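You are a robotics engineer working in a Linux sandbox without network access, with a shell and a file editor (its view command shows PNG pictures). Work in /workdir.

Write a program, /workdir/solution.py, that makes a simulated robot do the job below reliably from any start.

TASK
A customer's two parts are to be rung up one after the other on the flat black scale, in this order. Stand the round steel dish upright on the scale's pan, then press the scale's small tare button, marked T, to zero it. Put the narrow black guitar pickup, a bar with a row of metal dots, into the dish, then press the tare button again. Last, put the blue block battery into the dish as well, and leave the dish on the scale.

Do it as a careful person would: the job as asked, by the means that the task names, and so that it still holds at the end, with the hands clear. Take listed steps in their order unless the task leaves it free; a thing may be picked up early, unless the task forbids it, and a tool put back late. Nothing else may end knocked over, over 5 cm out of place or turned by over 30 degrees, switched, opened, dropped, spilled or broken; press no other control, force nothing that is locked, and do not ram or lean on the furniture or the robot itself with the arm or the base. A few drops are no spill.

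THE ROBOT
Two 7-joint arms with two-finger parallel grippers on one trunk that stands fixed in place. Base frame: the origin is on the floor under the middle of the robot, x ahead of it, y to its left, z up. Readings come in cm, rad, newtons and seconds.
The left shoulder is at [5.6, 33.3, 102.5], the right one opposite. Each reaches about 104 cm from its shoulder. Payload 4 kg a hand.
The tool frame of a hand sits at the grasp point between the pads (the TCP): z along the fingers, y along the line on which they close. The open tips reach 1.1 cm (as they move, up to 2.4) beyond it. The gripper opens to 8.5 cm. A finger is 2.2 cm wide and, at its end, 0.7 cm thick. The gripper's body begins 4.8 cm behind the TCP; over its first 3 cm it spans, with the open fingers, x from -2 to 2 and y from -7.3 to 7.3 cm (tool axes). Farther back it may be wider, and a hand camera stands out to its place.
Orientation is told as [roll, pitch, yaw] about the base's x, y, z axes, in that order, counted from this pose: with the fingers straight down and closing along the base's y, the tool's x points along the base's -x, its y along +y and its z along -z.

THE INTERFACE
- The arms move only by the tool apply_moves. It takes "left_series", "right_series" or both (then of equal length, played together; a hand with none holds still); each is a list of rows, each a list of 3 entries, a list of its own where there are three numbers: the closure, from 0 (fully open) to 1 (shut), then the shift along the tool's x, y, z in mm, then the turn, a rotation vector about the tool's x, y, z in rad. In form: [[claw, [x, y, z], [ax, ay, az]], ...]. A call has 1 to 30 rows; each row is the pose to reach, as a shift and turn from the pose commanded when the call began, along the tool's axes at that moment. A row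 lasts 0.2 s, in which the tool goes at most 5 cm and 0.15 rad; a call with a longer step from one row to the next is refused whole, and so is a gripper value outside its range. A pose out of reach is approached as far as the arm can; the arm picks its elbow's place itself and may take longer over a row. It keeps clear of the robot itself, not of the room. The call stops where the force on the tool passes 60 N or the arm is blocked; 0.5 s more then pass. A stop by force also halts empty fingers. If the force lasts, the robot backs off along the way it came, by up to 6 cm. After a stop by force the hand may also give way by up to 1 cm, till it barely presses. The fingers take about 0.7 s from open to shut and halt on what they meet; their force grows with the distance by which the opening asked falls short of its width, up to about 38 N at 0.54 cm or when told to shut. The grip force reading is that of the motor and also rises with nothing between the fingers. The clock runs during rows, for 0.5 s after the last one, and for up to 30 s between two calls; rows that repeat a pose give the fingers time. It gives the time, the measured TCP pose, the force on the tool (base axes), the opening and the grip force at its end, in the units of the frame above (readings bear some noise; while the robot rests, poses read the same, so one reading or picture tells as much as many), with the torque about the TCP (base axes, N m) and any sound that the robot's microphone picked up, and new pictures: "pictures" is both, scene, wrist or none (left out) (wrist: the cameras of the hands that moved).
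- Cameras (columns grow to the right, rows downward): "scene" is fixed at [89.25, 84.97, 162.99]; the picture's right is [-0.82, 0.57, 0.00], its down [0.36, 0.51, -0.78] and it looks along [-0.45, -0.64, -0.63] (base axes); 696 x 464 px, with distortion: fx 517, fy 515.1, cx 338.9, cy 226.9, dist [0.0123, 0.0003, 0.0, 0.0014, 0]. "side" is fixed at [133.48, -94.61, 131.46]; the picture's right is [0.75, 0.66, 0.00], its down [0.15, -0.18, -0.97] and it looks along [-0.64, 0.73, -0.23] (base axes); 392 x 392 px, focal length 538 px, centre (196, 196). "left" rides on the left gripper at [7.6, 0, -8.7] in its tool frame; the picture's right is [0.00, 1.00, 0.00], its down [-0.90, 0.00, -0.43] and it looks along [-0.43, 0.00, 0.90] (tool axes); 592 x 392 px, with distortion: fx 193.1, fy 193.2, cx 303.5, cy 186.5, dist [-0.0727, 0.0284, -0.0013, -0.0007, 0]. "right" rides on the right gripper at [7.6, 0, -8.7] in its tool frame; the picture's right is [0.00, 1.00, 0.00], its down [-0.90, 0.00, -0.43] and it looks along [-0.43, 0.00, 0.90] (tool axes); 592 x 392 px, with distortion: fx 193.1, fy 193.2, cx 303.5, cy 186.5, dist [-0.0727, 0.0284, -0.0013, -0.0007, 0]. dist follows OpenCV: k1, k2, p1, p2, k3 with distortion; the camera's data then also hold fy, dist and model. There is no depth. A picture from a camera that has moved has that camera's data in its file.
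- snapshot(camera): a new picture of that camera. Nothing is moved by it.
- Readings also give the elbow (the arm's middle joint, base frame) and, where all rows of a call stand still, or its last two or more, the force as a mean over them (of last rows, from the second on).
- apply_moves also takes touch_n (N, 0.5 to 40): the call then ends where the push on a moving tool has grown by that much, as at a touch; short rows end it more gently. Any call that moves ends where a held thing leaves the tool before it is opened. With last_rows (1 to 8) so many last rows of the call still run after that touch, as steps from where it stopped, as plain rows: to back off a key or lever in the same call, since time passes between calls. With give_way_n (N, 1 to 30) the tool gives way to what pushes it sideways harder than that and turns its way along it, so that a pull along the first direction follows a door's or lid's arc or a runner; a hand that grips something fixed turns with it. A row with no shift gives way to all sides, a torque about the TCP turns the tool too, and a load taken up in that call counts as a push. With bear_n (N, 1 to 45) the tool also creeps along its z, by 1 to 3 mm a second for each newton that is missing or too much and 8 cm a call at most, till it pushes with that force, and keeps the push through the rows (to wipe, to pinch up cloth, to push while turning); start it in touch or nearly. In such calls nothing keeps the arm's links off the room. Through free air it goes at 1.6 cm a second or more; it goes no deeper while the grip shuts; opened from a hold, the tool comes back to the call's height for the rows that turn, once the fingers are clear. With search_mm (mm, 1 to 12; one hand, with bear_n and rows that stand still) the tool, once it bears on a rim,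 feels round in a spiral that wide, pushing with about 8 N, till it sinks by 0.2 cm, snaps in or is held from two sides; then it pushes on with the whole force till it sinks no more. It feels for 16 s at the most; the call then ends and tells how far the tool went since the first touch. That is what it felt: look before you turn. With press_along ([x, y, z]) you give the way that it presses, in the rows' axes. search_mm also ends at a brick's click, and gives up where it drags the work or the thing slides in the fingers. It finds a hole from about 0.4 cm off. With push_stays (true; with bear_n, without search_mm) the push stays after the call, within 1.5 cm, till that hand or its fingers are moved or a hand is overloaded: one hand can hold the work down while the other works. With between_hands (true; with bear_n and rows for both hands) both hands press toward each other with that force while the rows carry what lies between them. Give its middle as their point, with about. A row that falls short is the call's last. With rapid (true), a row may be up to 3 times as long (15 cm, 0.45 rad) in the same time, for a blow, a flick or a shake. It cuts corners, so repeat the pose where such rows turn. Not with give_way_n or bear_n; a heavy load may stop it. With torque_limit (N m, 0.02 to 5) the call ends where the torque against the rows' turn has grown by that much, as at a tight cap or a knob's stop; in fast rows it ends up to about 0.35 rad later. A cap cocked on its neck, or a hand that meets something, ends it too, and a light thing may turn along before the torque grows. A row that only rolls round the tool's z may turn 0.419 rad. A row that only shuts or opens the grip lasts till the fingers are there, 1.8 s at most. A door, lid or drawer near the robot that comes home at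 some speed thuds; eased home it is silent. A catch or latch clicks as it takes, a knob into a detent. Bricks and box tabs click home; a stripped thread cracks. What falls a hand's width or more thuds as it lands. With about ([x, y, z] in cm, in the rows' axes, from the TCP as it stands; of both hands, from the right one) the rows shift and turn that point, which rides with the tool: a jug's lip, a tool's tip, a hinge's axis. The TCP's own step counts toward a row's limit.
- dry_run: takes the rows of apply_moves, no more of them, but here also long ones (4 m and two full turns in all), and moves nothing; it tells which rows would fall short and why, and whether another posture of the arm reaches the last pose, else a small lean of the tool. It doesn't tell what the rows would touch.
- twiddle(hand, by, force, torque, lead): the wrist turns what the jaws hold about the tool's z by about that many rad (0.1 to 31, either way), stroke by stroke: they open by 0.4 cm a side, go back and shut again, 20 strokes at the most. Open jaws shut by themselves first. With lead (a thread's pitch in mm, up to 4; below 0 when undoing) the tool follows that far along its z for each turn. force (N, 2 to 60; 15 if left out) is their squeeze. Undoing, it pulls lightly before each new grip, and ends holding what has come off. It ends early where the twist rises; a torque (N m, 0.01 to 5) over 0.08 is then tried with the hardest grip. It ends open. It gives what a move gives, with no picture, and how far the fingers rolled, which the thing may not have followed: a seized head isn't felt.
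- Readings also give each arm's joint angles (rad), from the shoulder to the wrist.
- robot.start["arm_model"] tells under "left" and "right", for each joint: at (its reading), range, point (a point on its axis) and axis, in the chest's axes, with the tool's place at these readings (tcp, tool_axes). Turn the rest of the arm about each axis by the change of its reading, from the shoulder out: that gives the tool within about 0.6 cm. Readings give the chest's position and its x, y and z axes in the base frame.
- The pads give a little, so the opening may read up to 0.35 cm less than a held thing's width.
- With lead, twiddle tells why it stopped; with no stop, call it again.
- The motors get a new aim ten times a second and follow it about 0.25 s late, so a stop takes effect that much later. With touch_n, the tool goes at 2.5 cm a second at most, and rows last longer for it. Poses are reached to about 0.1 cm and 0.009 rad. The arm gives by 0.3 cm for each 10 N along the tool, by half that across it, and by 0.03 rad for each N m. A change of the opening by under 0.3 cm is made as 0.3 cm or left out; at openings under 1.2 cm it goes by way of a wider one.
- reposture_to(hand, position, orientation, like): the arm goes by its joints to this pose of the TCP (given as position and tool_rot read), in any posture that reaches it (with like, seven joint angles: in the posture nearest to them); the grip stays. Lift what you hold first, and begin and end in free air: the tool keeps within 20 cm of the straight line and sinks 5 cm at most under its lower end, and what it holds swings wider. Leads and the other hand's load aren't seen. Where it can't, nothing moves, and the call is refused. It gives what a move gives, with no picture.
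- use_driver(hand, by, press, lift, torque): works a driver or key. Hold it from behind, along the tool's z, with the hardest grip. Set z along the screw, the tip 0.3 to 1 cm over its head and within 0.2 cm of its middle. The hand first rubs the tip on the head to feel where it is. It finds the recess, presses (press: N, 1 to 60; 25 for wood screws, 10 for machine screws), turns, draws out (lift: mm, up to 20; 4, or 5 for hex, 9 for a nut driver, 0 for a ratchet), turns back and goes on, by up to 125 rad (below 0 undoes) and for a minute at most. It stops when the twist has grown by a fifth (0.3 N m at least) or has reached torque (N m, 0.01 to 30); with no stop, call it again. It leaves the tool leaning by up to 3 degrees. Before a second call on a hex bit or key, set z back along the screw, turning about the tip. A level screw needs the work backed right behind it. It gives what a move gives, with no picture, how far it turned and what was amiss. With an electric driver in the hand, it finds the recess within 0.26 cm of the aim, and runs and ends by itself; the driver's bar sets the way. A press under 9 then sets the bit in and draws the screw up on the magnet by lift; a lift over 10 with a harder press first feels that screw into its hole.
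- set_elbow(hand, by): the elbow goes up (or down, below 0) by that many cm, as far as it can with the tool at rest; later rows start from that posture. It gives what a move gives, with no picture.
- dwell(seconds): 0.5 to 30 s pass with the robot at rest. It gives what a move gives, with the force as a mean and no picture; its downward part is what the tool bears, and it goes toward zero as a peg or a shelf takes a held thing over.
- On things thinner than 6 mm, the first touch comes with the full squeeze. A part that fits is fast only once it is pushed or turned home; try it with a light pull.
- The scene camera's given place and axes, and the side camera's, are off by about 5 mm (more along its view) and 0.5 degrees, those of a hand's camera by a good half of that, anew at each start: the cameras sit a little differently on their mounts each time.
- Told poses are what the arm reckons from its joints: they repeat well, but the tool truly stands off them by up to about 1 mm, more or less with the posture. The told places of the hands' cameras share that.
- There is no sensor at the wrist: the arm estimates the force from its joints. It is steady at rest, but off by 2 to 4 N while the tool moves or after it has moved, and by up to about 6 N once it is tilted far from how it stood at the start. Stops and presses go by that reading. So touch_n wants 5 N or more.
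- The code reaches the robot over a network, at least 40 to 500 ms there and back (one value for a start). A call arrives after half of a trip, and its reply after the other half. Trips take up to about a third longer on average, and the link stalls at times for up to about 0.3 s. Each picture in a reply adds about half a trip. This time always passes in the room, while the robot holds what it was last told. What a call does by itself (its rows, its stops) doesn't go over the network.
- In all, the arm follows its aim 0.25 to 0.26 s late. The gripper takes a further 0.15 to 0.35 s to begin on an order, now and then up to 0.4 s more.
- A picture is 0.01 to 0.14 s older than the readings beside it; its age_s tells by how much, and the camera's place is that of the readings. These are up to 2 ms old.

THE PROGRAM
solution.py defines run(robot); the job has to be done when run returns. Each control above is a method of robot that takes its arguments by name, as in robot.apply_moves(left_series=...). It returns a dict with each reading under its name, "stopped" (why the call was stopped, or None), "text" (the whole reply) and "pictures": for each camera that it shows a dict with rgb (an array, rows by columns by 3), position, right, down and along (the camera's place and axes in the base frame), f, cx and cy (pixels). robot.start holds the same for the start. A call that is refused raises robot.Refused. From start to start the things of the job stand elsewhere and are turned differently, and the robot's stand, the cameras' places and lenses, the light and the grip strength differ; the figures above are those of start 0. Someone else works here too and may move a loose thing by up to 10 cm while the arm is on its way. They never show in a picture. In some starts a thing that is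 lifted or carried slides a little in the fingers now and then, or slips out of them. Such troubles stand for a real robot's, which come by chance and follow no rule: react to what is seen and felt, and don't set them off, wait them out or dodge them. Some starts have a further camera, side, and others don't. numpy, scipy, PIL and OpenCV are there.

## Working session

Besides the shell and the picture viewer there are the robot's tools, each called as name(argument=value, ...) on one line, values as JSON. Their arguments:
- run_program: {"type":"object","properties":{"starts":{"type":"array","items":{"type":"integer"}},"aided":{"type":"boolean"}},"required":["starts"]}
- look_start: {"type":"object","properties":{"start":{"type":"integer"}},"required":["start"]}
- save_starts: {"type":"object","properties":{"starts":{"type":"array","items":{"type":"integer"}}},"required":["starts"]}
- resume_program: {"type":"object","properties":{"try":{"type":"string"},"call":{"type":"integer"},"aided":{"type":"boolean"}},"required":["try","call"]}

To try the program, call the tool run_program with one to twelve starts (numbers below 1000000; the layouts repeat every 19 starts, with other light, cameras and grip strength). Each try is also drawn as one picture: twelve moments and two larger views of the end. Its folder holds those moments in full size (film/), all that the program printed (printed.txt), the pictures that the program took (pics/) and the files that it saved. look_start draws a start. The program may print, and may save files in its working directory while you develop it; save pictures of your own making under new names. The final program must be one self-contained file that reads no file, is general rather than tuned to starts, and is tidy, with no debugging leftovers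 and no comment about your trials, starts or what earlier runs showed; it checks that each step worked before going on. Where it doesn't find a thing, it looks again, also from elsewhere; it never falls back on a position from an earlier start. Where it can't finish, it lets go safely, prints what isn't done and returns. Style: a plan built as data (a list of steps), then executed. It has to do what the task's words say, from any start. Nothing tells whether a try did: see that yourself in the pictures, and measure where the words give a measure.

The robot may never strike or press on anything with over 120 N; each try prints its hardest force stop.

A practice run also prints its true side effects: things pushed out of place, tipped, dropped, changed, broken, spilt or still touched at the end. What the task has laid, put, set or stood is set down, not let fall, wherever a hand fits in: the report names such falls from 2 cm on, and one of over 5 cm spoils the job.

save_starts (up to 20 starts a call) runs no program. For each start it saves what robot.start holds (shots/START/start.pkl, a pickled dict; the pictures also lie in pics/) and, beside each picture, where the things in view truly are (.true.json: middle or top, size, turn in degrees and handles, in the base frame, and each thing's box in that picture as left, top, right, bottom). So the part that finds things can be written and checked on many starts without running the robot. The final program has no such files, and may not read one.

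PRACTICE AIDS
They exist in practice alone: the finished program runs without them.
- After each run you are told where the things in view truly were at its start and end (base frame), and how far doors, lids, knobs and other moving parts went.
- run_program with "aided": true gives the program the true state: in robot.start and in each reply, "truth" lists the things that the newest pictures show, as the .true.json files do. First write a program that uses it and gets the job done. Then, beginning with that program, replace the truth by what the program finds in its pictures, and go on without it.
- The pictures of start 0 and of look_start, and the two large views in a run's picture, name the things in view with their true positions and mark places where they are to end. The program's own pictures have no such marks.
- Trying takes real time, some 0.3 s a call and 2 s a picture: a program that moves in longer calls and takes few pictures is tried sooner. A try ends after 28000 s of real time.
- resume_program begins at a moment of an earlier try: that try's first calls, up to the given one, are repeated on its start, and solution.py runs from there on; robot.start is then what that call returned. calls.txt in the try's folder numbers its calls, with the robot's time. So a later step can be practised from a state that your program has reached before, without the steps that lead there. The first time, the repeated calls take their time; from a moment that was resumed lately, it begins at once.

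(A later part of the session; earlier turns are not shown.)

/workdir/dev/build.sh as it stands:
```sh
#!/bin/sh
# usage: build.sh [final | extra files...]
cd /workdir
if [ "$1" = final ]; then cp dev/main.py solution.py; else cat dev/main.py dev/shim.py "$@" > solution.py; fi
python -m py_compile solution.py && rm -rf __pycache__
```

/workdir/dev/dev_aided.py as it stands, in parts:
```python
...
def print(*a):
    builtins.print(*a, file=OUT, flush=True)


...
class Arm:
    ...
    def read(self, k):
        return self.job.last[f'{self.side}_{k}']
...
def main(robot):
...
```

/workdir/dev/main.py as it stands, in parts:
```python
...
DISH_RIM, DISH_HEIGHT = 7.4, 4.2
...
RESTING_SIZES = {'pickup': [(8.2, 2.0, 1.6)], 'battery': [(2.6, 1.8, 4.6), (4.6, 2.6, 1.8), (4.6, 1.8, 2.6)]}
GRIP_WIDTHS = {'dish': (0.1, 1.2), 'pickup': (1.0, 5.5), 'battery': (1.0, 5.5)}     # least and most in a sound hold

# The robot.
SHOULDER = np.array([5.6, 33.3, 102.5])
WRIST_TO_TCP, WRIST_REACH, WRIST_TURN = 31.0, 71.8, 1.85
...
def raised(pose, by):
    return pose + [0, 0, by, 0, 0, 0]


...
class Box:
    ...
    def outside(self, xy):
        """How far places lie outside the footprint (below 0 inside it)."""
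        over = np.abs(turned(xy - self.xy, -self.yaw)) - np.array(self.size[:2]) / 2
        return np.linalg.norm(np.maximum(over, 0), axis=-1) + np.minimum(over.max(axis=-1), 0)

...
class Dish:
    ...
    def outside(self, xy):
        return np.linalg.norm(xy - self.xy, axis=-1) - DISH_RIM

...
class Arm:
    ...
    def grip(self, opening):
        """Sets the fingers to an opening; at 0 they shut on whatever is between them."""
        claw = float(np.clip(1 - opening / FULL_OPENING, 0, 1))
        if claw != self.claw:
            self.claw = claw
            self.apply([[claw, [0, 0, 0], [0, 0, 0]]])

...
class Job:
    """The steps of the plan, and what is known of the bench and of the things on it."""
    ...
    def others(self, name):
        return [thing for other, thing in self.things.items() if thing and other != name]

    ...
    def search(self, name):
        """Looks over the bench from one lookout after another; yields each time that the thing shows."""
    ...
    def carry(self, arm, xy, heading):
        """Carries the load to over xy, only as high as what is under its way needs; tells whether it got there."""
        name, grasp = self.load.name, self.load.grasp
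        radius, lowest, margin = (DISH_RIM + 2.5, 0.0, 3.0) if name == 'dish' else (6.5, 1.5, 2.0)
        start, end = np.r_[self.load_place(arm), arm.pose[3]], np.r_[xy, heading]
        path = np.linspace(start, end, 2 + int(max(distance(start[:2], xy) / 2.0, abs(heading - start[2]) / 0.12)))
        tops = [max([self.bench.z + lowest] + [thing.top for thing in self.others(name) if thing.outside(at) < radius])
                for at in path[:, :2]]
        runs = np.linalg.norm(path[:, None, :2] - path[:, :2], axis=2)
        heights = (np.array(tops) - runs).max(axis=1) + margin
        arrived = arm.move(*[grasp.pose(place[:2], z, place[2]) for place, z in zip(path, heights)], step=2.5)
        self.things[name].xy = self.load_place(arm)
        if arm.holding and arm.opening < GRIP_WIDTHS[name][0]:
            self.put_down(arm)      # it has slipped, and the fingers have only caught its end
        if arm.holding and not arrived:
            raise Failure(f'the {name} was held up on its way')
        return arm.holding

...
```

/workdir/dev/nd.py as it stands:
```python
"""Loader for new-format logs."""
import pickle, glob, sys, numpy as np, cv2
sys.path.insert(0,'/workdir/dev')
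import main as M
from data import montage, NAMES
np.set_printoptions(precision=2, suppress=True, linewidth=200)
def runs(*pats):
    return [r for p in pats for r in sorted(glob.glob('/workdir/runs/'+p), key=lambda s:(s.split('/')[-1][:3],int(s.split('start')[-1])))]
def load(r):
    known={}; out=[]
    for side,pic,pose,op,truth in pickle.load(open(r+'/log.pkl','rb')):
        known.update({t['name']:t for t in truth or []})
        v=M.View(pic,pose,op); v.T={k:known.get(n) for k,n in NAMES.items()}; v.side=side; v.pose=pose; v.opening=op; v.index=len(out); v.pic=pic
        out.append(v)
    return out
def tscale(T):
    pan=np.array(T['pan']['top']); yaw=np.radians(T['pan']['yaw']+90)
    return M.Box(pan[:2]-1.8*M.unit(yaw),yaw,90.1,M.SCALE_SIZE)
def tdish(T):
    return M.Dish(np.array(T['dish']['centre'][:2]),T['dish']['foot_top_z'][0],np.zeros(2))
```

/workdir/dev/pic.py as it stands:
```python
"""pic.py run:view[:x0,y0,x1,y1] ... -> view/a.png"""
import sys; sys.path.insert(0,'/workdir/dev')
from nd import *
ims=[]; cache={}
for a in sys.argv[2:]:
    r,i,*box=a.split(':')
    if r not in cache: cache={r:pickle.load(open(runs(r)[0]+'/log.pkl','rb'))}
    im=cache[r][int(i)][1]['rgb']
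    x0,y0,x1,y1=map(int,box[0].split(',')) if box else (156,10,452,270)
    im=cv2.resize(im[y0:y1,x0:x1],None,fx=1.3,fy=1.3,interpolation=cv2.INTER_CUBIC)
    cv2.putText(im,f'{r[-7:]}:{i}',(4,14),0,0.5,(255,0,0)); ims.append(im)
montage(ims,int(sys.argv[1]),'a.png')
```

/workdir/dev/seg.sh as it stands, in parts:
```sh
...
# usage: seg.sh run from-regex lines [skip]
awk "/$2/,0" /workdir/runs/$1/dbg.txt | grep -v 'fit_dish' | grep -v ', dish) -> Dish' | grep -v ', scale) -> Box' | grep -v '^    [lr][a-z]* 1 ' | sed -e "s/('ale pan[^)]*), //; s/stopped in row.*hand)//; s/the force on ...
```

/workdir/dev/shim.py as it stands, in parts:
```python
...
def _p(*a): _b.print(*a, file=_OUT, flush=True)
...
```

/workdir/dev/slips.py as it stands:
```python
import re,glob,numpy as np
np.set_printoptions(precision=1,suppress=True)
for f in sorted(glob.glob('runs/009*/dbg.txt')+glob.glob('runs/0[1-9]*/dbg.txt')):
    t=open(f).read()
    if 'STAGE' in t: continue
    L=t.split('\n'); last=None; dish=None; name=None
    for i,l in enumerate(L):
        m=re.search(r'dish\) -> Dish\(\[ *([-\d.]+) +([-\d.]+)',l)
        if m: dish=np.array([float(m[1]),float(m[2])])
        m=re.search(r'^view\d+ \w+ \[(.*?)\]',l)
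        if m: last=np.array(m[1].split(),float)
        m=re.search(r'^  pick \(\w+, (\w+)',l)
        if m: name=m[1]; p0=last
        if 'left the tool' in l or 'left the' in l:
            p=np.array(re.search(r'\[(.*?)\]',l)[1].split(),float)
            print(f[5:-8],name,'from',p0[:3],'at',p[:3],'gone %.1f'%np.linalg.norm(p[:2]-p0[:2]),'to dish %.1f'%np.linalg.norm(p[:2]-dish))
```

run_program(starts=[1009,1011,2001,2002,2003,2004,2005,2006,2007,2008,2009,2010])

```text
start 1009: the program ran to its end; ended at 166 s after 95 calls; force stops 0; side effects: none; picture: runs/021_start1009/film.png
truly, at the start (base frame, cm): steel parts dish middle [54.8, 25.8, 92.2], turned 8.0 degrees; kitchen scale pan top [64.8, -5.0, 91.9], turned -90.0 degrees; kitchen scale tare button middle [54.4, -10.5, 92.0], slid to -0.0 (shut 0.0, open 0.2); spare guitar pickup middle [60.6, -19.6, 90.9], turned 45.0 degrees; block battery middle [72.4, -40.9, 92.5], turned -39.0 degrees; kitchen scale middle [63.0, -5.0, 91.0], turned -90.0 degrees
truly, at the end (base frame, cm): steel parts dish middle [65.0, -5.1, 94.0], turned -8.0 degrees; kitchen scale pan top [64.8, -5.0, 91.9], turned -90.0 degrees; kitchen scale tare button middle [54.4, -10.5, 92.0], slid to -0.0 (shut 0.0, open 0.2); spare guitar pickup middle [64.1, -3.6, 94.1], turned 25.0 degrees; block battery middle [66.4, -7.7, 95.7], turned 25.0 degrees; loose guitar neck middle [77.4, 46.5, 91.2], turned -89.0 degrees; kitchen scale middle [63.0, -5.0, 91.0], turned -90.0 degrees; sanding block middle [83.0, -25.0, 91.6], turned -18.0 degrees; white jig wire middle [84.9, 21.3, 92.0], turned to 12.0 degrees (shut -8.0, open 22.0); potentiometer wiring jig middle [86.5, 25.0, 91.6], turned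 -81.0 degrees
truly, parts that move: kitchen scale tare button slides from 0 (shut) to 2 (open) mm: -0 at the start, -0 to 1.5 on the way, -0 at the end; white jig wire turns from -8 (shut) to 22 (open) degrees: 12 at the start, 12 to 12 on the way, 12 at the end
Done: both parts are in the dish on the scale, which was tared before each.

start 1011: the program ran to its end; ended at 203 s after 105 calls; force stops 0; side effects: none; picture: runs/021_start1011/film.png
truly, at the start (base frame, cm): steel parts dish middle [68.4, 47.4, 92.2], turned -95.0 degrees; kitchen scale pan top [69.8, 0.0, 91.9], turned -90.0 degrees; kitchen scale tare button middle [59.4, -5.5, 92.0], slid to -0.0 (shut 0.0, open 0.2); spare guitar pickup middle [63.4, -31.5, 90.9], turned -163.0 degrees; block battery middle [56.8, -20.2, 92.5], turned -78.0 degrees
truly, at the end (base frame, cm): steel parts dish middle [69.8, -0.6, 94.0], turned -142.0 degrees; kitchen scale pan top [69.8, 0.0, 91.9], turned -90.0 degrees; kitchen scale tare button middle [59.4, -5.5, 92.0], slid to -0.0 (shut 0.0, open 0.2); spare guitar pickup middle [68.5, 1.3, 94.1], turned -153.0 degrees; block battery middle [71.5, -2.4, 95.7], turned -152.0 degrees; loose guitar neck middle [82.4, 51.5, 91.2], turned -89.0 degrees
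truly, parts that move: kitchen scale tare button slides from 0 (shut) to 2 (open) mm: -0 at the start, -0 to 1.5 on the way, -0 at the end; white jig wire turns from -8 (shut) to 22 (open) degrees: 12 at the start, 12 to 12 on the way, 12 at the end; red pliers handle turns from 0 (shut) to 32 (open) degrees: -0 at the start, -0 to -0 on the way, -0 at the end
Done: both parts are in the dish on the scale, which was tared before each.

start 2001: the program ran to its end; ended at 152 s after 85 calls; force stops 0; side effects: none; picture: runs/021_start2001/film.png
truly, at the start (base frame, cm): steel parts dish middle [64.6, 30.0, 92.2], turned -170.0 degrees; kitchen scale pan top [69.8, 0.0, 91.9], turned -90.0 degrees; kitchen scale tare button middle [59.4, -5.5, 92.0], slid to -0.0 (shut 0.0, open 0.2); spare guitar pickup middle [76.4, -31.6, 90.9], turned -69.0 degrees; block battery middle [67.6, -31.2, 92.5], turned 166.0 degrees; kitchen scale middle [68.0, 0.0, 91.0], turned -90.0 degrees
truly, at the end (base frame, cm): steel parts dish middle [69.8, 0.2, 94.0], turned 166.0 degrees; kitchen scale pan top [69.8, 0.0, 91.9], turned -90.0 degrees; kitchen scale tare button middle [59.4, -5.5, 92.0], slid to -0.0 (shut 0.0, open 0.2); spare guitar pickup middle [68.1, 1.6, 94.1], turned 28.0 degrees; block battery middle [71.1, -2.2, 95.7], turned -153.0 degrees; loose guitar neck middle [82.4, 51.5, 91.2], turned -89.0 degrees
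truly, parts that move: kitchen scale tare button slides from 0 (shut) to 2 (open) mm: -0 at the start, -0 to 1.6 on the way, -0 at the end; white jig wire turns from -8 (shut) to 22 (open) degrees: 12 at the start, 12 to 12 on the way, 12 at the end
Done: both parts are in the dish on the scale, which was tared before each.

start 2002: the program ran to its end; ended at 173 s after 94 calls; force stops 0; side effects: none; picture: runs/021_start2002/film.png
truly, at the start (base frame, cm): steel parts dish middle [57.3, 32.8, 92.2], turned 157.0 degrees; kitchen scale pan top [64.8, -5.0, 91.9], turned -90.0 degrees; kitchen scale tare button middle [54.4, -10.5, 92.0], slid to -0.0 (shut 0.0, open 0.2); spare guitar pickup middle [71.7, -39.6, 90.9], turned -159.0 degrees; block battery middle [61.2, -45.1, 92.5], turned -154.0 degrees; kitchen scale middle [63.0, -5.0, 91.0], turned -90.0 degrees
truly, at the end (base frame, cm): steel parts dish middle [65.0, -4.6, 94.0], turned 126.0 degrees; kitchen scale pan top [64.8, -5.0, 91.9], turned -90.0 degrees; kitchen scale tare button middle [54.4, -10.5, 92.0], slid to -0.0 (shut 0.0, open 0.2); spare guitar pickup middle [63.7, -2.7, 94.1], turned -154.0 degrees; block battery middle [66.3, -7.0, 95.7], turned -154.0 degrees; loose guitar neck middle [77.4, 46.5, 91.2], turned -89.0 degrees; kitchen scale middle [63.0, -5.0, 91.0], turned -90.0 degrees; sanding block middle [83.0, -25.0, 91.6], turned -18.0 degrees; white jig wire middle [84.9, 21.3, 92.0], turned to 12.0 degrees (shut -8.0, open 22.0); potentiometer wiring jig middle [86.5, 25.0, 91.6], turned -81.0 degrees
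truly, parts that move: kitchen scale tare button slides from 0 (shut) to 2 (open) mm: -0 at the start, -0 to 1.5 on the way, -0 at the end; white jig wire turns from -8 (shut) to 22 (open) degrees: 12 at the start, 12 to 12 on the way, 12 at the end
Done: both parts are in the dish on the scale, which was tared before each.

start 2003: the program ran to its end; ended at 174 s after 85 calls; force stops 0; side effects: none; picture: runs/021_start2003/film.png
truly, at the start (base frame, cm): steel parts dish middle [62.3, 46.8, 92.2], turned -27.0 degrees; kitchen scale pan top [69.8, 5.0, 91.9], turned -90.0 degrees; kitchen scale tare button middle [59.4, -0.5, 92.0], slid to -0.0 (shut 0.0, open 0.2); spare guitar pickup middle [56.8, -10.5, 90.9], turned -128.0 degrees; block battery middle [68.7, -23.4, 92.5], turned -122.0 degrees; kitchen scale middle [68.0, 5.0, 91.0], turned -90.0 degrees
truly, at the end (base frame, cm): steel parts dish middle [70.1, 5.6, 94.0], turned -62.0 degrees; kitchen scale pan top [69.8, 5.0, 91.9], turned -90.0 degrees; kitchen scale tare button middle [59.4, -0.5, 92.0], slid to -0.0 (shut 0.0, open 0.2); spare guitar pickup middle [68.9, 7.5, 94.1], turned -148.0 degrees; block battery middle [71.5, 3.6, 95.7], turned -149.0 degrees; kitchen scale middle [68.0, 5.0, 91.0], turned -90.0 degrees
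truly, parts that move: kitchen scale tare button slides from 0 (shut) to 2 (open) mm: -0 at the start, -0 to 1.5 on the way, -0 at the end; white jig wire turns from -8 (shut) to 22 (open) degrees: 12 at the start, 12 to 12 on the way, 12 at the end; red pliers handle turns from 0 (shut) to 32 (open) degrees: -0 at the start, -0 to -0 on the way, -0 at the end
Done: both parts are in the dish on the scale, which was tared before each.

start 2004: the program ran to its end; ended at 177 s after 85 calls; force stops 0; side effects: none; picture: runs/021_start2004/film.png
truly, at the start (base frame, cm): steel parts dish middle [61.4, 40.0, 92.2], turned 27.0 degrees; kitchen scale pan top [69.8, 0.0, 91.9], turned -90.0 degrees; kitchen scale tare button middle [59.4, -5.5, 92.0], slid to -0.0 (shut 0.0, open 0.2); spare guitar pickup middle [57.3, -25.5, 90.9], turned -4.0 degrees; block battery middle [71.8, -13.7, 92.5], turned 134.0 degrees; kitchen scale middle [68.0, 0.0, 91.0], turned -90.0 degrees
truly, at the end (base frame, cm): steel parts dish middle [70.2, 0.0, 94.0], turned -6.0 degrees; kitchen scale pan top [69.8, 0.0, 91.9], turned -90.0 degrees; kitchen scale tare button middle [59.4, -5.5, 92.0], slid to -0.0 (shut 0.0, open 0.2); spare guitar pickup middle [69.5, 1.8, 94.1], turned 27.0 degrees; block battery middle [71.4, -2.5, 95.7], turned -153.0 degrees; loose guitar neck middle [82.4, 51.5, 91.2], turned -89.0 degrees
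truly, parts that move: kitchen scale tare button slides from 0 (shut) to 2 (open) mm: -0 at the start, -0 to 1.6 on the way, -0 at the end; white jig wire turns from -8 (shut) to 22 (open) degrees: 12 at the start, 12 to 12 on the way, 12 at the end
Done: both parts are in the dish on the scale, which was tared before each.

start 2005: the program ran to its end; ended at 157 s after 85 calls; force stops 0; side effects: none; picture: runs/021_start2005/film.png
truly, at the start (base frame, cm): steel parts dish middle [70.2, 45.8, 92.2], turned 31.0 degrees; kitchen scale pan top [74.8, 0.0, 91.9], turned -90.0 degrees; kitchen scale tare button middle [64.4, -5.5, 92.0], slid to -0.0 (shut 0.0, open 0.2); spare guitar pickup middle [79.8, -27.5, 90.9], turned 141.0 degrees; block battery middle [66.9, -30.5, 92.5], turned -55.0 degrees
truly, at the end (base frame, cm): steel parts dish middle [74.7, -0.5, 94.0], turned -7.0 degrees; kitchen scale pan top [74.8, 0.0, 91.9], turned -90.0 degrees; kitchen scale tare button middle [64.4, -5.5, 92.0], slid to -0.0 (shut 0.0, open 0.2); spare guitar pickup middle [73.8, 1.3, 94.1], turned -155.0 degrees; block battery middle [76.3, -2.8, 95.7], turned 25.0 degrees
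truly, parts that move: kitchen scale tare button slides from 0 (shut) to 2 (open) mm: -0 at the start, -0 to 1.4 on the way, -0 at the end; white jig wire turns from -8 (shut) to 22 (open) degrees: 12 at the start, 12 to 12 on the way, 12 at the end
Done: both parts are in the dish on the scale, which was tared before each.

start 2006: the program ran to its end; ended at 218 s after 111 calls; force stops 0; side effects: none; picture: runs/021_start2006/film.png
truly, at the start (base frame, cm): steel parts dish middle [68.3, 35.4, 92.2], turned -140.0 degrees; kitchen scale pan top [74.8, 0.0, 91.9], turned -90.0 degrees; kitchen scale tare button middle [64.4, -5.5, 92.0], slid to -0.0 (shut 0.0, open 0.2); spare guitar pickup middle [64.4, -31.2, 90.9], turned 20.0 degrees; block battery middle [82.7, -41.0, 92.5], turned -9.0 degrees
truly, at the end (base frame, cm): steel parts dish middle [75.3, 0.2, 94.0], turned -155.0 degrees; kitchen scale pan top [74.8, 0.0, 91.9], turned -90.0 degrees; kitchen scale tare button middle [64.4, -5.5, 92.0], slid to -0.0 (shut 0.0, open 0.2); spare guitar pickup middle [74.3, 2.3, 94.1], turned 26.0 degrees; block battery middle [76.6, -1.8, 95.7], turned 26.0 degrees
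truly, parts that move: kitchen scale tare button slides from 0 (shut) to 2 (open) mm: -0 at the start, -0 to 1.5 on the way, -0 at the end; white jig wire turns from -8 (shut) to 22 (open) degrees: 12 at the start, 12 to 12 on the way, 12 at the end; red pliers handle turns from 0 (shut) to 32 (open) degrees: -0 at the start, -0 to -0 on the way, -0 at the end
Done: both parts are in the dish on the scale, which was tared before each.

start 2007: the program ran to its end; ended at 159 s after 85 calls; force stops 0; side effects: none; picture: runs/021_start2007/film.png
truly, at the start (base frame, cm): steel parts dish middle [64.9, 24.4, 92.2], turned 9.0 degrees; kitchen scale pan top [69.8, -5.0, 91.9], turned -90.0 degrees; kitchen scale tare button middle [59.4, -10.5, 92.0], slid to -0.0 (shut 0.0, open 0.2); spare guitar pickup middle [59.5, -44.2, 90.9], turned -84.0 degrees; block battery middle [62.7, -37.3, 92.5], turned 177.0 degrees
truly, at the end (base frame, cm): steel parts dish middle [69.5, -5.2, 94.0], turned -18.0 degrees; kitchen scale pan top [69.8, -5.0, 91.9], turned -90.0 degrees; kitchen scale tare button middle [59.4, -10.5, 92.0], slid to -0.0 (shut 0.0, open 0.2); spare guitar pickup middle [68.2, -3.5, 94.1], turned 24.0 degrees; block battery middle [70.6, -7.6, 95.7], turned -156.0 degrees; kitchen scale middle [68.0, -5.0, 91.0], turned -90.0 degrees; loose guitar neck middle [82.4, 46.5, 91.2], turned -89.0 degrees
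truly, parts that move: kitchen scale tare button slides from 0 (shut) to 2 (open) mm: -0 at the start, -0 to 1.5 on the way, -0 at the end; white jig wire turns from -8 (shut) to 22 (open) degrees: 12 at the start, 12 to 12 on the way, 12 at the end
Done: both parts are in the dish on the scale, which was tared before each.

start 2008: the program ran to its end; ended at 154 s after 88 calls; force stops 0; side effects: none; picture: runs/021_start2008/film.png
truly, at the start (base frame, cm): steel parts dish middle [64.3, 44.9, 92.2], turned 5.0 degrees; kitchen scale pan top [69.8, 5.0, 91.9], turned -90.0 degrees; kitchen scale tare button middle [59.4, -0.5, 92.0], slid to -0.0 (shut 0.0, open 0.2); spare guitar pickup middle [75.8, -22.2, 90.9], turned -135.0 degrees; block battery middle [76.0, -8.2, 92.5], turned -139.0 degrees; kitchen scale middle [68.0, 5.0, 91.0], turned -90.0 degrees
truly, at the end (base frame, cm): steel parts dish middle [70.0, 4.7, 94.0], turned -36.0 degrees; kitchen scale pan top [69.8, 5.0, 91.9], turned -90.0 degrees; kitchen scale tare button middle [59.4, -0.5, 92.0], slid to -0.0 (shut 0.0, open 0.2); spare guitar pickup middle [68.5, 6.2, 94.1], turned -149.0 degrees; block battery middle [71.7, 2.1, 95.7], turned -150.0 degrees; kitchen scale middle [68.0, 5.0, 91.0], turned -90.0 degrees
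truly, parts that move: kitchen scale tare button slides from 0 (shut) to 2 (open) mm: -0 at the start, -0 to 1.5 on the way, -0 at the end; white jig wire turns from -8 (shut) to 22 (open) degrees: 12 at the start, 12 to 12 on the way, 12 at the end
Done: both parts are in the dish on the scale, which was tared before each.

start 2009: the program ran to its end; ended at 162 s after 87 calls; force stops 0; side effects: none; picture: runs/021_start2009/film.png
truly, at the start (base frame, cm): steel parts dish middle [62.0, 41.1, 92.2], turned 158.0 degrees; kitchen scale pan top [69.8, 0.0, 91.9], turned -90.0 degrees; kitchen scale tare button middle [59.4, -5.5, 92.0], slid to -0.0 (shut 0.0, open 0.2); spare guitar pickup middle [73.2, -14.5, 90.9], turned -68.0 degrees; block battery middle [57.5, -41.0, 92.5], turned -149.0 degrees; kitchen scale middle [68.0, 0.0, 91.0], turned -90.0 degrees
truly, at the end (base frame, cm): steel parts dish middle [70.3, 0.2, 94.0], turned 123.0 degrees; kitchen scale pan top [69.8, 0.0, 91.9], turned -90.0 degrees; kitchen scale tare button middle [59.4, -5.5, 92.0], slid to -0.0 (shut 0.0, open 0.2); spare guitar pickup middle [68.8, 2.3, 94.1], turned 28.0 degrees; block battery middle [71.7, -2.0, 95.7], turned -153.0 degrees; loose guitar neck middle [82.4, 51.5, 91.2], turned -89.0 degrees
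truly, parts that move: kitchen scale tare button slides from 0 (shut) to 2 (open) mm: -0 at the start, -0 to 1.5 on the way, -0 at the end; white jig wire turns from -8 (shut) to 22 (open) degrees: 12 at the start, 12 to 12 on the way, 12 at the end
Done: both parts are in the dish on the scale, which was tared before each.

start 2010: the program ran to its end; ended at 163 s after 87 calls; force stops 0; side effects: none; picture: runs/021_start2010/film.png
truly, at the start (base frame, cm): steel parts dish middle [63.9, 42.2, 92.2], turned 51.0 degrees; kitchen scale pan top [69.8, 0.0, 91.9], turned -90.0 degrees; kitchen scale tare button middle [59.4, -5.5, 92.0], slid to -0.0 (shut 0.0, open 0.2); spare guitar pickup middle [58.5, -33.5, 90.9], turned 8.0 degrees; block battery middle [65.8, -41.6, 92.5], turned -124.0 degrees; kitchen scale middle [68.0, 0.0, 91.0], turned -90.0 degrees
truly, at the end (base frame, cm): steel parts dish middle [69.8, -0.5, 94.0], turned 12.0 degrees; kitchen scale pan top [69.8, 0.0, 91.9], turned -90.0 degrees; kitchen scale tare button middle [59.4, -5.5, 92.0], slid to -0.0 (shut 0.0, open 0.2); spare guitar pickup middle [68.5, 1.2, 94.1], turned 27.0 degrees; block battery middle [71.0, -2.8, 95.7], turned -153.0 degrees; loose guitar neck middle [82.4, 51.5, 91.2], turned -89.0 degrees
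truly, parts that move: kitchen scale tare button slides from 0 (shut) to 2 (open) mm: -0 at the start, -0 to 1.5 on the way, -0 at the end; white jig wire turns from -8 (shut) to 22 (open) degrees: 12 at the start, 12 to 12 on the way, 12 at the end
Done: both parts are in the dish on the scale, which was tared before each.
```

```bash
cd /workdir; python dev/brief.py '021*' | sed 's/STOP\[[^]]*\]/ST/g; s/surve@0 | //; s/ f[01]\.[0-9]*//g; s/ click t[23]\.[0-9]*/ ok/g; s/@[0-9]*//g' | cut -c1-220; python dev/slips.py | tail -12
```

```text
021_start1009 | stand GONE PICK-NO pick | tare ok | put_i r2.5 pick t4.00 w+ | tare ok | put_i r20.6 pick t4.15 w+ | check t4.15
021_start1011 | surve no-batt(1) | stand pick ST DROP pick f2.24 | tare ok | put_i r4.2 pick t3.90 w+ | tare ok | put_i no-scal(23) r10.0 pick f3.24 t4.05 w+ | check t4.00
021_start2001 | stand pick | tare ok | put_i r1.3 pick t3.90 w+ | tare ok | put_i r14.9 pick t4.10 w+ | check t4.10
021_start2002 | stand pick | tare ok | put_i r7.5 GONE PICK-NO r4.8 pick t4.00 w+ | tare ok | put_i r24.6 pick t4.20 w+ | check t4.20
021_start2003 | stand pick | tare ok | put_i no-scal(11) r4.4 pick t4.00 w+ | tare ok | put_i r16.7 pick t4.20 w+ | check t4.20
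021_start2004 | stand pick | tare ok | put_i r9.7 pick t4.00 w+ | tare ok | put_i r1.1 pick t4.15 w+ | check t4.10
021_start2005 | stand pick | tare ok | put_i r3.9 pick t4.00 w+ | tare ok | put_i r14.6 pick t4.25 w+ | check t4.20
021_start2006 | stand GONE PICK-NO pick | tare ok | put_i r15.9 pick ST DROP r13.4 pick t4.00 w+ | tare ok | put_i r24.6 pick f2.29 t4.20 w+ | check t4.20
021_start2007 | stand pick | tare ok | put_i r3.2 pick t4.00 w+ | tare ok | put_i r16.3 pick t4.20 w+ | check t4.20
021_start2008 | stand pick | tare ok | put_i r8.6 pick t3.90 w+ | tare ok | put_i no-scal(18) r1.2 pick f3.15 SHORT t4.10 w+ | check t4.15
021_start2009 | stand pick | tare ok | put_i r2.3 pick t4.05 w+ | tare ok | put_i r26.4 pick t4.25 w+ | check t4.25
021_start2010 | stand pick | tare ok | put_i r5.1 pick t3.95 w+ | tare ok | put_i r29.1 pick t4.15 w+ | check t4.15
020_start1003 pickup from [ 58.  -33.5  93. ] at [ 59.  -30.2  96.3] gone 3.5 to dish 31.6
020_start1003 battery from [ 65.6 -41.7  93.6] at [ 66.6 -34.4  97.2] gone 7.4 to dish 34.0
020_start1004 pickup from [ 72.6 -38.4  92.9] at [ 70.4 -15.7  98.6] gone 22.7 to dish 15.8
020_start1004 battery from [ 63.1 -46.8  93.7] at [ 65.  -36.   97.1] gone 11.0 to dish 36.4
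020_start1007 battery from [ 71.  -36.3  93.7] at [ 71.  -23.6  97.2] gone 12.8 to dish 28.6
020_start1009 battery from [ 72.2 -40.9  93.6] at [ 70.3 -31.   97. ] gone 10.1 to dish 26.2
020_start1010 pickup from [ 75.6 -44.7  92.9] at [ 74.8 -32.   96.5] gone 12.8 to dish 26.8
020_start1010 pickup from [ 76.  -35.3  93. ] at [ 74.7 -19.7  99.8] gone 15.6 to dish 14.5
020_start1010 battery from [ 65.6 -28.3  93.7] at [ 68.9 -21.2  98.3] gone 7.8 to dish 16.9
020_start1011 battery from [ 56.6 -20.3  93.6] at [ 61.1 -14.3  98. ] gone 7.5 to dish 16.4
021_start1011 dish from [61.7 46.  94. ] at [61.7 37.3 97.2] gone 8.8 to dish 12.1
021_start2006 pickup from [ 64.1 -31.   92.9] at [ 66.2 -24.1  96.5] gone 7.3 to dish 26.3
```

```bash
cd /workdir; cat > dev/slides.py <<'EOF'
import re,glob,numpy as np
out={}
for f in sorted(glob.glob('runs/009*/dbg.txt')+glob.glob('runs/0[1-9]*/dbg.txt')):
    L=open(f).read().split('\n'); name=None; last=None
    for l in L:
        m=re.search(r'^  pick \(\w+, (\w+)',l)
        if m: name=m[1]
        m=re.search(r'^  feel_to .* -> ([\d.]+)',l)
        if m: last=float(m[1])
        if l.startswith('  lower'): out.setdefault(name,[]).append((round(last-1.25,2),f[5:-8]))
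for k,v in out.items():
    v.sort(reverse=True); print(k,len(v),v[:9], 'low',v[-2:])
EOF
python dev/slides.py; awk '/STEP put_in_dish.*battery/{n++} n==1' runs/021_start2008/dbg.txt | grep -v "fit_dish\|fit_part" | cut -c1-200 | tail -n +12 | head -22; python dev/pic.py 4 021_start2008:20 021_start2008:21 021_start1011:25 021_start1011:26
```

```text
dish 63 [(1.59, '015_start40'), (0.99, '021_start1011'), (0.95, '014_start30'), (0.93, '015_start32'), (0.88, '014_start32'), (0.84, '015_start37'), (0.5, '020_start1009'), (0.44, '021_start2008'), (0.44, '017_start116')] low [(-0.2, '017_start120'), (-0.2, '015_start37')]
pickup 54 [(0.74, '020_start1005'), (0.48, '017_start120'), (0.31, '017_start113'), (0.29, '016_start104'), (0.27, '020_start1002'), (0.17, '021_start1011'), (0.15, '017_start112'), (0.14, '016_start107'), (0.13, '020_start1010')] low [(-0.03, '014_start30'), (-0.05, '016_start105')]
battery 60 [(1.99, '021_start1011'), (1.9, '021_start2008'), (1.89, '020_start1005'), (1.62, '016_start102'), (1.04, '021_start2006'), (1.02, '020_start1009'), (0.39, '017_start116'), (0.31, '016_start105'), (0.29, '020_start1007')] low [(-0.07, '016_start103'), (-0.15, '020_start1008')]
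  feel_to (right) -> 0.16
view20 right [75.83 -8.26 94.55  0.7   0.31  0.01] 4.8 []
  still_there (right, battery) -> True
    right 1 [75.85 -8.27 94.61  0.7   0.31  0.01] w 1.76 F [-0.6, 1.2, 1.6]   
  pick (right, battery) -> True
  spot_in_dish (right, battery) -> ([71.64  1.85], 0.52)
  carry (right, [71.64  1.85]) -> True
view21 right [ 71.39   1.65 102.61   0.52   0.3   -0.01] 1.76 []
  find (view21, dish) -> Dish([70.03  4.47] z91.89 [0. 0.])
    right 22 [71.34  1.76 99.84  0.52  0.3  -0.01] w 1.76 F [-1.0, -2.0, 2.7] STOP stopped in row 15 (right hand): the force on the tool changed by as much as 
    right 1 [ 71.33   1.75 100.29   0.52   0.3   -0.  ] w 1.76 F [0.1, -0.3, 1.3]   
    right 15 [71.35  1.74 99.81  0.52  0.3  -0.01] w 1.76 F [-0.7, -0.1, 1.0] STOP stopped in row 6 (right hand): the force on the tool changed by as much as  
  feel_to (right) -> 3.15
  lower (right, 93.24) -> True
    right 1 [71.35  1.73 99.79  0.52  0.3  -0.01] w 2.96 F [-0.4, 0.4, 0.9]   
    SHORT right [ 71.35   1.73 105.79   0.52   0.3   -0.01] [-0.56 -0.25 -0.04  0.   -0.    0.  ]
    right 1 [ 60.15   0.02 106.06   0.55   0.45  -0.  ] w 8.52 F [0.3, 0.9, 0.2]   
view22 right [ 60.15   0.02 106.06   0.55   0.45  -0.  ] 8.52 []
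  find (view22, dish) -> Dish([69.91  4.56] z91.89 [0. 0.])
  find (view22, scale) -> Box([68.25  4.86] y-0 z90.09 (22.0, 17.0, 1.8))
  find (view22, dish) -> Dish([69.91  4.56] z91.89 [0. 0.])
  find (view22, pickup) -> Box([68.22  5.78] y32 z93.24 (8.2, 2.0, 1.6))
```

View /workdir/view/a.png

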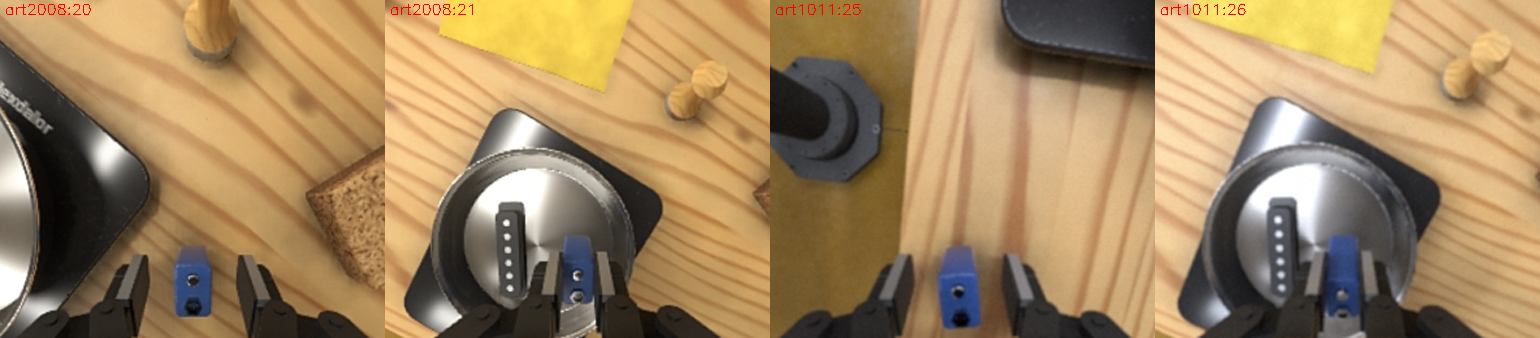

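```bash
cd /workdir; python - <<'EOF'
s=open('dev/main.py').read()
def rep(old,new):
    global s
    assert s.count(old)==1,(s.count(old),old); s=s.replace(old,new)
rep('''        radius, lowest, margin = (DISH_RIM + 2.5, 0.0, 3.0) if name == 'dish' else (6.5, 1.5, 2.0)
''','''        radius = DISH_RIM + 2.5 if name == 'dish' else 6.5
''')
rep('''        tops = [max([self.bench.z + lowest] + [thing.top for thing in self.others(name) if thing.outside(at) < radius])
                for at in path[:, :2]]
''','''        tops = [max([0] + [thing.top for thing in self.others(name) if thing.outside(at) < radius]) for at in path[:, :2]]
''')
rep('''        heights = (np.array(tops) - runs).max(axis=1) + margin
''','''        heights = np.maximum((np.array(tops) - runs).max(axis=1) + CARRY_GAPS[name], self.bench.z + CARRY_HEIGHT)
''')
rep('''        tops = [max([0] + [thing.top for thing in self.others(name) if thing.outside(at) < radius]) for at in path[:, :2]]
''','''        tops = np.max([thing.top * (thing.outside(path[:, :2]) < radius) for thing in self.others(name)], axis=0)
''')
rep('''(np.array(tops) - runs)''','''(tops - runs)''')
rep('''# least and most in a sound hold
''','''# least and most in a sound hold
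CARRY_HEIGHT = 3.3      # of a load over the bare bench: low, in case it slips
CARRY_GAPS = {'dish': 3.0, 'pickup': 2.0, 'battery': 2.9}     # over other things: room to slide down in the fingers
''')
open('dev/main.py','w').write(s)
EOF
cat > dev/stage2.py <<'EOF'

# ---- staged slides of the battery: first to its terminals, then by 2.3 cm ----
_carry0 = Job.carry
_SLIDES = [3.45, 2.3]
def _carry1(self, arm, xy, heading):
    if self.load.name == 'battery' and _SLIDES:
        by = _SLIDES.pop(0); _p('STAGE slide battery', by)
        arm.grip(3.0); arm.move(raised(arm.pose, by)); arm.grip(0)
        if by > 3:
            move = arm.move
            def stop(*goals, **o):
                arm.move = move; move(arm.pose + [0, 2, 0, 0, 0, 0]); return False
            arm.move = stop
    return _carry0(self, arm, xy, heading)
Job.carry = _carry1
EOF
awk 'length>120' dev/main.py; sh dev/build.sh dev/stage2.py
```

```text
(no output)
```

run_program(starts=[16,10], aided=true)

```text
start 16: the program ran to its end; ended at 260 s after 142 calls; force stops 0; side effects: none; picture: runs/022_start16/film.png
truly, at the start (base frame, cm): steel parts dish middle [63.0, 28.6, 92.2], turned 94.0 degrees; kitchen scale pan top [69.8, 0.0, 91.9], turned -90.0 degrees; kitchen scale tare button middle [59.4, -5.5, 92.0], slid to -0.0 (shut 0.0, open 0.2); spare guitar pickup middle [72.6, -38.3, 90.9], turned -84.0 degrees; block battery middle [63.4, -47.1, 92.5], turned 134.0 degrees; kitchen scale middle [68.0, 0.0, 91.0], turned -90.0 degrees
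truly, at the end (base frame, cm): steel parts dish middle [69.9, -0.7, 94.0], turned 65.0 degrees; kitchen scale pan top [69.8, 0.0, 91.9], turned -90.0 degrees; kitchen scale tare button middle [59.4, -5.5, 92.0], slid to -0.0 (shut 0.0, open 0.2); spare guitar pickup middle [68.5, 1.2, 94.1], turned 27.0 degrees; block battery middle [71.1, -2.6, 94.2], turned 117.0 degrees; loose guitar neck middle [82.4, 51.5, 91.2], turned -89.0 degrees
truly, parts that move: kitchen scale tare button slides from 0 (shut) to 2 (open) mm: -0 at the start, -0 to 1.4 on the way, -0 at the end; white jig wire turns from -8 (shut) to 22 (open) degrees: 12 at the start, 12 to 12 on the way, 12 at the end
Done: both parts are in the dish on the scale, which was tared before each.

start 10: the program ran to its end; ended at 310 s after 175 calls; force stops 0; side effects: none; picture: runs/022_start10/film.png
truly, at the start (base frame, cm): steel parts dish middle [70.2, 45.8, 92.2], turned 31.0 degrees; kitchen scale pan top [74.8, 0.0, 91.9], turned -90.0 degrees; kitchen scale tare button middle [64.4, -5.5, 92.0], slid to -0.0 (shut 0.0, open 0.2); spare guitar pickup middle [79.8, -27.5, 90.9], turned 141.0 degrees; block battery middle [66.9, -30.5, 92.5], turned -55.0 degrees; kitchen scale middle [73.0, 0.0, 91.0], turned -90.0 degrees
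truly, at the end (base frame, cm): steel parts dish middle [75.3, -0.2, 94.0], turned 12.0 degrees; kitchen scale pan top [74.8, 0.0, 91.9], turned -90.0 degrees; kitchen scale tare button middle [64.4, -5.5, 92.0], slid to -0.0 (shut 0.0, open 0.2); spare guitar pickup middle [72.9, 2.7, 94.1], turned -143.0 degrees; block battery middle [75.8, -1.4, 94.6], turned -25.0 degrees
truly, parts that move: kitchen scale tare button slides from 0 (shut) to 2 (open) mm: -0 at the start, -0 to 1.5 on the way, -0 at the end; white jig wire turns from -8 (shut) to 22 (open) degrees: 12 at the start, 12 to 12 on the way, 12 at the end; red pliers handle turns from 0 (shut) to 32 (open) degrees: -0 at the start, -0 to -0 on the way, -0 at the end
Done: both parts are in the dish on the scale, which was tared before each.
```

```bash
cd /workdir; python dev/brief.py '022*' | sed 's/STOP\[[^]]*\]/ST/g; s/surve@0 | //; s/ click t[23]\.[0-9]*/ ok/g; s/@[0-9]*//g' | cut -c1-420; for s in 16 10; do awk '/STAGE/{n++} n>=1' runs/022_start$s/dbg.txt | grep "^view\|STAGE\|carry\|lower\|  pick\|part_grasp\|battery) -> [BN]" | sed "s/('ts dish.*('battery'/(batt/; s/\[(' pickup.*('battery'/(batt/" | cut -c1-150 | head -34; echo; done
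```

```text
022_start10 | stand f0.10 pick f1.17 | tare f1.10 ok | put_i r3.9 f0.04 pick f1.33 t4.00 w+ | tare f0.99 ok | put_i r14.4 f0.13 pick <batt3.45> ST DROP r14.6 f0.05 pick <batt2.3> SHORT no-dish(25) f3.15 SHORT t5.00 w- r0.1 f1.04 SHORT SHORT DRAG r-0.2 f1.10 SHORT SHORT DRAG r-0.1 f1.03 SHORT SHORT DRAG no-scal(30) no-scal(31) r0.4 f0.05 pick f0.96 t5.10 w+ | check | stand f0.05 pick f2.70 t4.35
022_start16 | stand f0.06 pick f2.59 | tare f1.08 ok | put_i no-batt(11) r6.9 GONE PICK-NO no-batt(13) r5.0 f0.05 pick f1.22 t3.95 w+ | tare f0.98 ok | put_i r31.2 f0.04 pick <batt3.45> f4.75 DROP r29.2 f0.03 pick <batt2.3> ST DROP r25.2 f0.04 pick ST DROP r6.3 f0.06 pick f1.30 t4.15 w+ | check t4.25
STAGE slide battery 3.45
  carry (right, [70.71 -2.9 ]) -> False
view24 right [ 57.35 -43.66 103.11  -0.2    0.45   0.  ] 8.48 [(batt, [63.5, -45.1, 92.5], 134.0, 0)]
  find (view24, battery) -> Box([ 63.26 -44.86] y133 z90.06 (2.6, 1.8, 4.6))
  part_grasp (right, battery) -> (Grasp([0.22 0.  ] d3.57 t0.20 o4.8), -0.82, (2.60, 1.80, 4.60), 29.25)
view25 right [ 63.14 -44.73  98.86  -0.82   0.2    0.  ] 4.87 [(batt, [63.5, -45.1, 92.5], 134.0, 0)]
view26 right [ 63.13 -44.65  93.64  -0.82   0.2   -0.  ] 4.87 [(batt, [63.5, -45.1, 92.5], 134.0, 0)]
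  pick (right, battery) -> True
STAGE slide battery 2.3
  carry (right, [70.71 -2.9 ]) -> False
view27 right [ 59.19 -34.15 103.11  -0.02   0.45   0.  ] 8.48 [(batt, [65.8, -38.6, 91.0], 136.0, 90)]
  find (view27, battery) -> Box([ 65.46 -38.54] y46 z90.06 (4.6, 2.6, 1.8))
view28 right [ 59.43 -38.   102.97  -0.09   0.44   0.  ] 8.48 [(batt, [65.8, -38.6, 91.0], 136.0, 90)]
  find (view28, battery) -> Box([ 65.39 -38.57] y47 z90.06 (4.6, 2.6, 1.8))
  part_grasp (right, battery) -> (Grasp([0.22 0.  ] d2.82 t0.20 o5.6), 0.82, (4.60, 2.60, 1.80), 25.21)
view29 right [ 65.27 -38.73  98.18   0.82   0.2   -0.  ] 5.61 [(batt, [65.8, -38.6, 91.0], 136.0, 90)]
view30 right [ 65.22 -38.95  92.91   0.82   0.2    0.  ] 5.61 [(batt, [65.8, -38.6, 91.0], 136.0, 90)]
  pick (right, battery) -> True
  carry (right, [70.71 -2.9 ]) -> False
view31 right [ 62.67 -19.37 103.04   0.24   0.45   0.  ] 8.48 [(batt, [68.5, -20.4, 91.0], 126.0, 90)]
  find (view31, battery) -> Box([ 68.08 -20.31] y36 z90.06 (4.6, 2.6, 1.8))
  part_grasp (right, battery) -> (Grasp([0.22 0.  ] d2.82 t0.20 o5.6), 0.63, (4.60, 2.60, 1.80), 6.37)
view32 right [ 67.95 -20.52  98.12   0.63   0.2   -0.  ] 5.61 [(batt, [68.5, -20.4, 91.0], 126.0, 90)]
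view33 right [ 67.88 -20.59  92.94   0.63   0.2    0.  ] 5.61 [(batt, [68.5, -20.4, 91.0], 126.0, 90)]
  pick (right, battery) -> True
  carry (right, [70.75 -2.79]) -> True
view34 right [ 70.57  -2.83 101.65   0.47   0.2    0.  ] 2.65 [(batt, [71.1, -2.6, 99.7], 117.0, 90)]
  lower (right, 93.21) -> True
view35 right [ 59.2   -4.57 106.09   0.5    0.44  -0.  ] 8.53 [(batt, [71.1, -2.6, 94.2], 117.0, 90)]
  find (view35, battery) -> Box([69.99 -2.49] y33 z93.21 (2.6, 1.8, 4.6))
  find (view35, battery) -> Box([69.99 -2.5 ] y33 z93.21 (2.6, 1.8, 4.6))
view36 right [ 59.22  -4.45 106.05   0.49   0.44  -0.  ] 8.53 [(batt, [71.1, -2.6, 94.2], 117.0, 90)]
  find (view36, battery) -> Box([69.98 -2.5 ] y30 z93.21 (2.6, 1.8, 4.6))
  find (view36, battery) -> Box([69.99 -2.5 ] y30 z93.21 (2.6, 1.8, 4.6))

STAGE slide battery 3.45
  carry (right, [75.74 -2.65]) -> False
view21 right [ 60.67 -28.84 103.06   0.08   0.45   0.  ] 8.47 [(batt, [66.9, -30.8, 92.5], -51.0, 0)]
  find (view21, battery) -> Box([ 66.78 -30.89] y130 z90.09 (2.6, 1.8, 4.6))
  part_grasp (right, battery) -> (Grasp([0.38 0.  ] d3.63 t0.35 o4.8), -0.87, (2.60, 1.80, 4.60), 14.63)
view22 right [ 66.45 -30.55  98.93  -0.88   0.35  -0.  ] 4.8 [(batt, [66.9, -30.8, 92.5], -51.0, 0)]
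view23 right [ 66.47 -30.36  93.77  -0.88   0.35  -0.  ] 4.8 [(batt, [66.9, -30.8, 92.5], -51.0, 0)]
  pick (right, battery) -> True
STAGE slide battery 2.3
  carry (right, [75.74 -2.65]) -> True
view24 right [ 75.29  -2.82 102.64   0.45   0.35   0.  ] 1.76 [(batt, [76.0, -2.7, 98.2], 20.0, 3)]
  carry (right, [73.9   6.68]) -> True
view25 right [ 72.38   5.75 102.6    0.51   0.35  -0.01] 1.76 [(batt, [73.1, 5.9, 98.1], 24.0, 4)]
  lower (right, 93.24) -> True
view26 right [ 64.26  -4.35 106.08   0.46   0.45   0.  ] 8.47 [(batt, [73.0, 5.9, 94.3], 20.0, 0)]
  find (view26, battery) -> Box([72.71  5.83] y33 z91.89 (2.6, 1.8, 4.6))
  find (view26, battery) -> Box([72.78  5.89] y33 z91.89 (2.6, 1.8, 4.6))
view27 right [ 67.56   2.84 103.15   0.53   0.44   0.  ] 8.47 [(batt, [73.0, 5.9, 94.3], 20.0, 0)]
  find (view27, battery) -> Box([72.86  5.72] y17 z91.89 (2.6, 1.8, 4.6))
  part_grasp (right, battery) -> (Grasp([1.17 0.  ] d5.52 t0.55 o7.8), 1.36, (1.80, 2.60, 4.60), 0.11)
  slide_clear (right, battery) -> None
view28 right [ 67.66   2.72 103.04   0.52   0.44  -0.  ] 8.51 [(batt, [74.6, 6.4, 94.3], 18.0, 0)]
  find (view28, battery) -> Box([74.57  6.27] y23 z91.89 (2.6, 1.8, 4.6))
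  part_grasp (right, battery) -> (Grasp([1.08 0.  ] d5.54 t0.45 o6.9), 0.91, (2.60, 1.80, 4.60), -0.29)
  slide_clear (right, battery) -> None
view29 right [ 69.38   3.22 103.1    0.52   0.45   0.  ] 8.51 [(batt, [76.0, 7.0, 94.3], 19.0, 0)]
  find (view29, battery) -> Box([75.83  6.86] y23 z91.89 (2.6, 1.8, 4.6))
  part_grasp (right, battery) -> (Grasp([0.02 0.  ] d5.50 t0.60 o6.9), -0.09, (2.60, 1.80, 4.60), -0.14)
  slide_clear (right, battery) -> None
view30 right [ 70.58   3.86 103.03   0.52   0.44   0.  ] 8.47 [(batt, [80.3, 14.1, 91.4], 72.0, 90)]
  find (view30, battery) -> Box([80.32 13.98] y73 z90.09 (4.6, 1.8, 2.6))
view31 left [ 74.49  15.48 102.94  -0.25   0.44  -0.  ] 8.51 [(batt, [80.3, 14.1, 91.4], 72.0, 90)]
  find (view31, battery) -> Box([80.58 14.03] y75 z90.09 (4.6, 1.8, 2.6))
  part_grasp (left, battery) -> (Grasp([-0.22  0.  ] d2.88 t0.35 o8.6), -0.01, (1.80, 4.60, 2.60), 0.41)
```

```bash
cd /workdir; awk '/STAGE slide battery 2.3/{n++} n>=1' runs/022_start10/dbg.txt | grep -v "fit_part" | sed "s/('ale pan[^)]*), //" | cut -c1-250 | head -16; python dev/pic.py 3 022_start10:23 022_start10:24 022_start10:25
```

```text
STAGE slide battery 2.3
    right 1 [ 66.46 -30.36  93.8   -0.88   0.35  -0.  ] w 3.04 F [-1.1, 0.6, 1.3]   
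    right 1 [ 66.43 -30.38  96.11  -0.87   0.35   0.  ] w 3.04 F [-0.5, 0.8, -0.7]   
    right 1 [ 66.45 -30.38  96.11  -0.87   0.35   0.  ] w 1.76 F [-0.5, 0.8, 0.0]   
  carry (right, [75.74 -2.65]) -> True
view24 right [ 75.29  -2.82 102.64   0.45   0.35   0.  ] 1.76 [('ts dish', [74.2, 5.5, 94.0], 7.0, 0), (' pickup', [72.5, 6.8, 94.1], -139.0, 0), ('battery', [76.0, -2.7, 98.2], 20.0, 3)]
    fit_dish view24 (Dish([74.12  5.44] z91.89 [0. 0.]), 0.87, 0.73)
    fit_dish view24 (Dish([74.12  5.44] z91.89 [0. 0.]), 0.87, 0.74)
    fit_dish view24 (Dish([74.06  5.44] z91.89 [0. 0.]), 0.87, 0.73)
  find (view24, dish) -> Dish([74.12  5.44] z91.89 [0. 0.])
  spot_in_dish (right, battery) -> ([73.9   6.68], 0.51)
    SHORT right [ 73.57   6.49 102.62   0.51   0.35   0.  ] [-1.19 -0.74 -0.02 -0.   -0.   -0.01]
  carry (right, [73.9   6.68]) -> True
view25 right [ 72.38   5.75 102.6    0.51   0.35  -0.01] 1.76 [('ts dish', [71.6, 12.6, 93.9], 16.0, 29), (' pickup', [69.1, 15.1, 92.3], -142.0, 29), ('battery', [73.1, 5.9, 98.1], 24.0, 4)]
    fit_dish view25 (Dish([71.99 11.32] z91.33 [-0.   -0.19]), 0.33, 0.77)
  find (view25, dish) -> None
```

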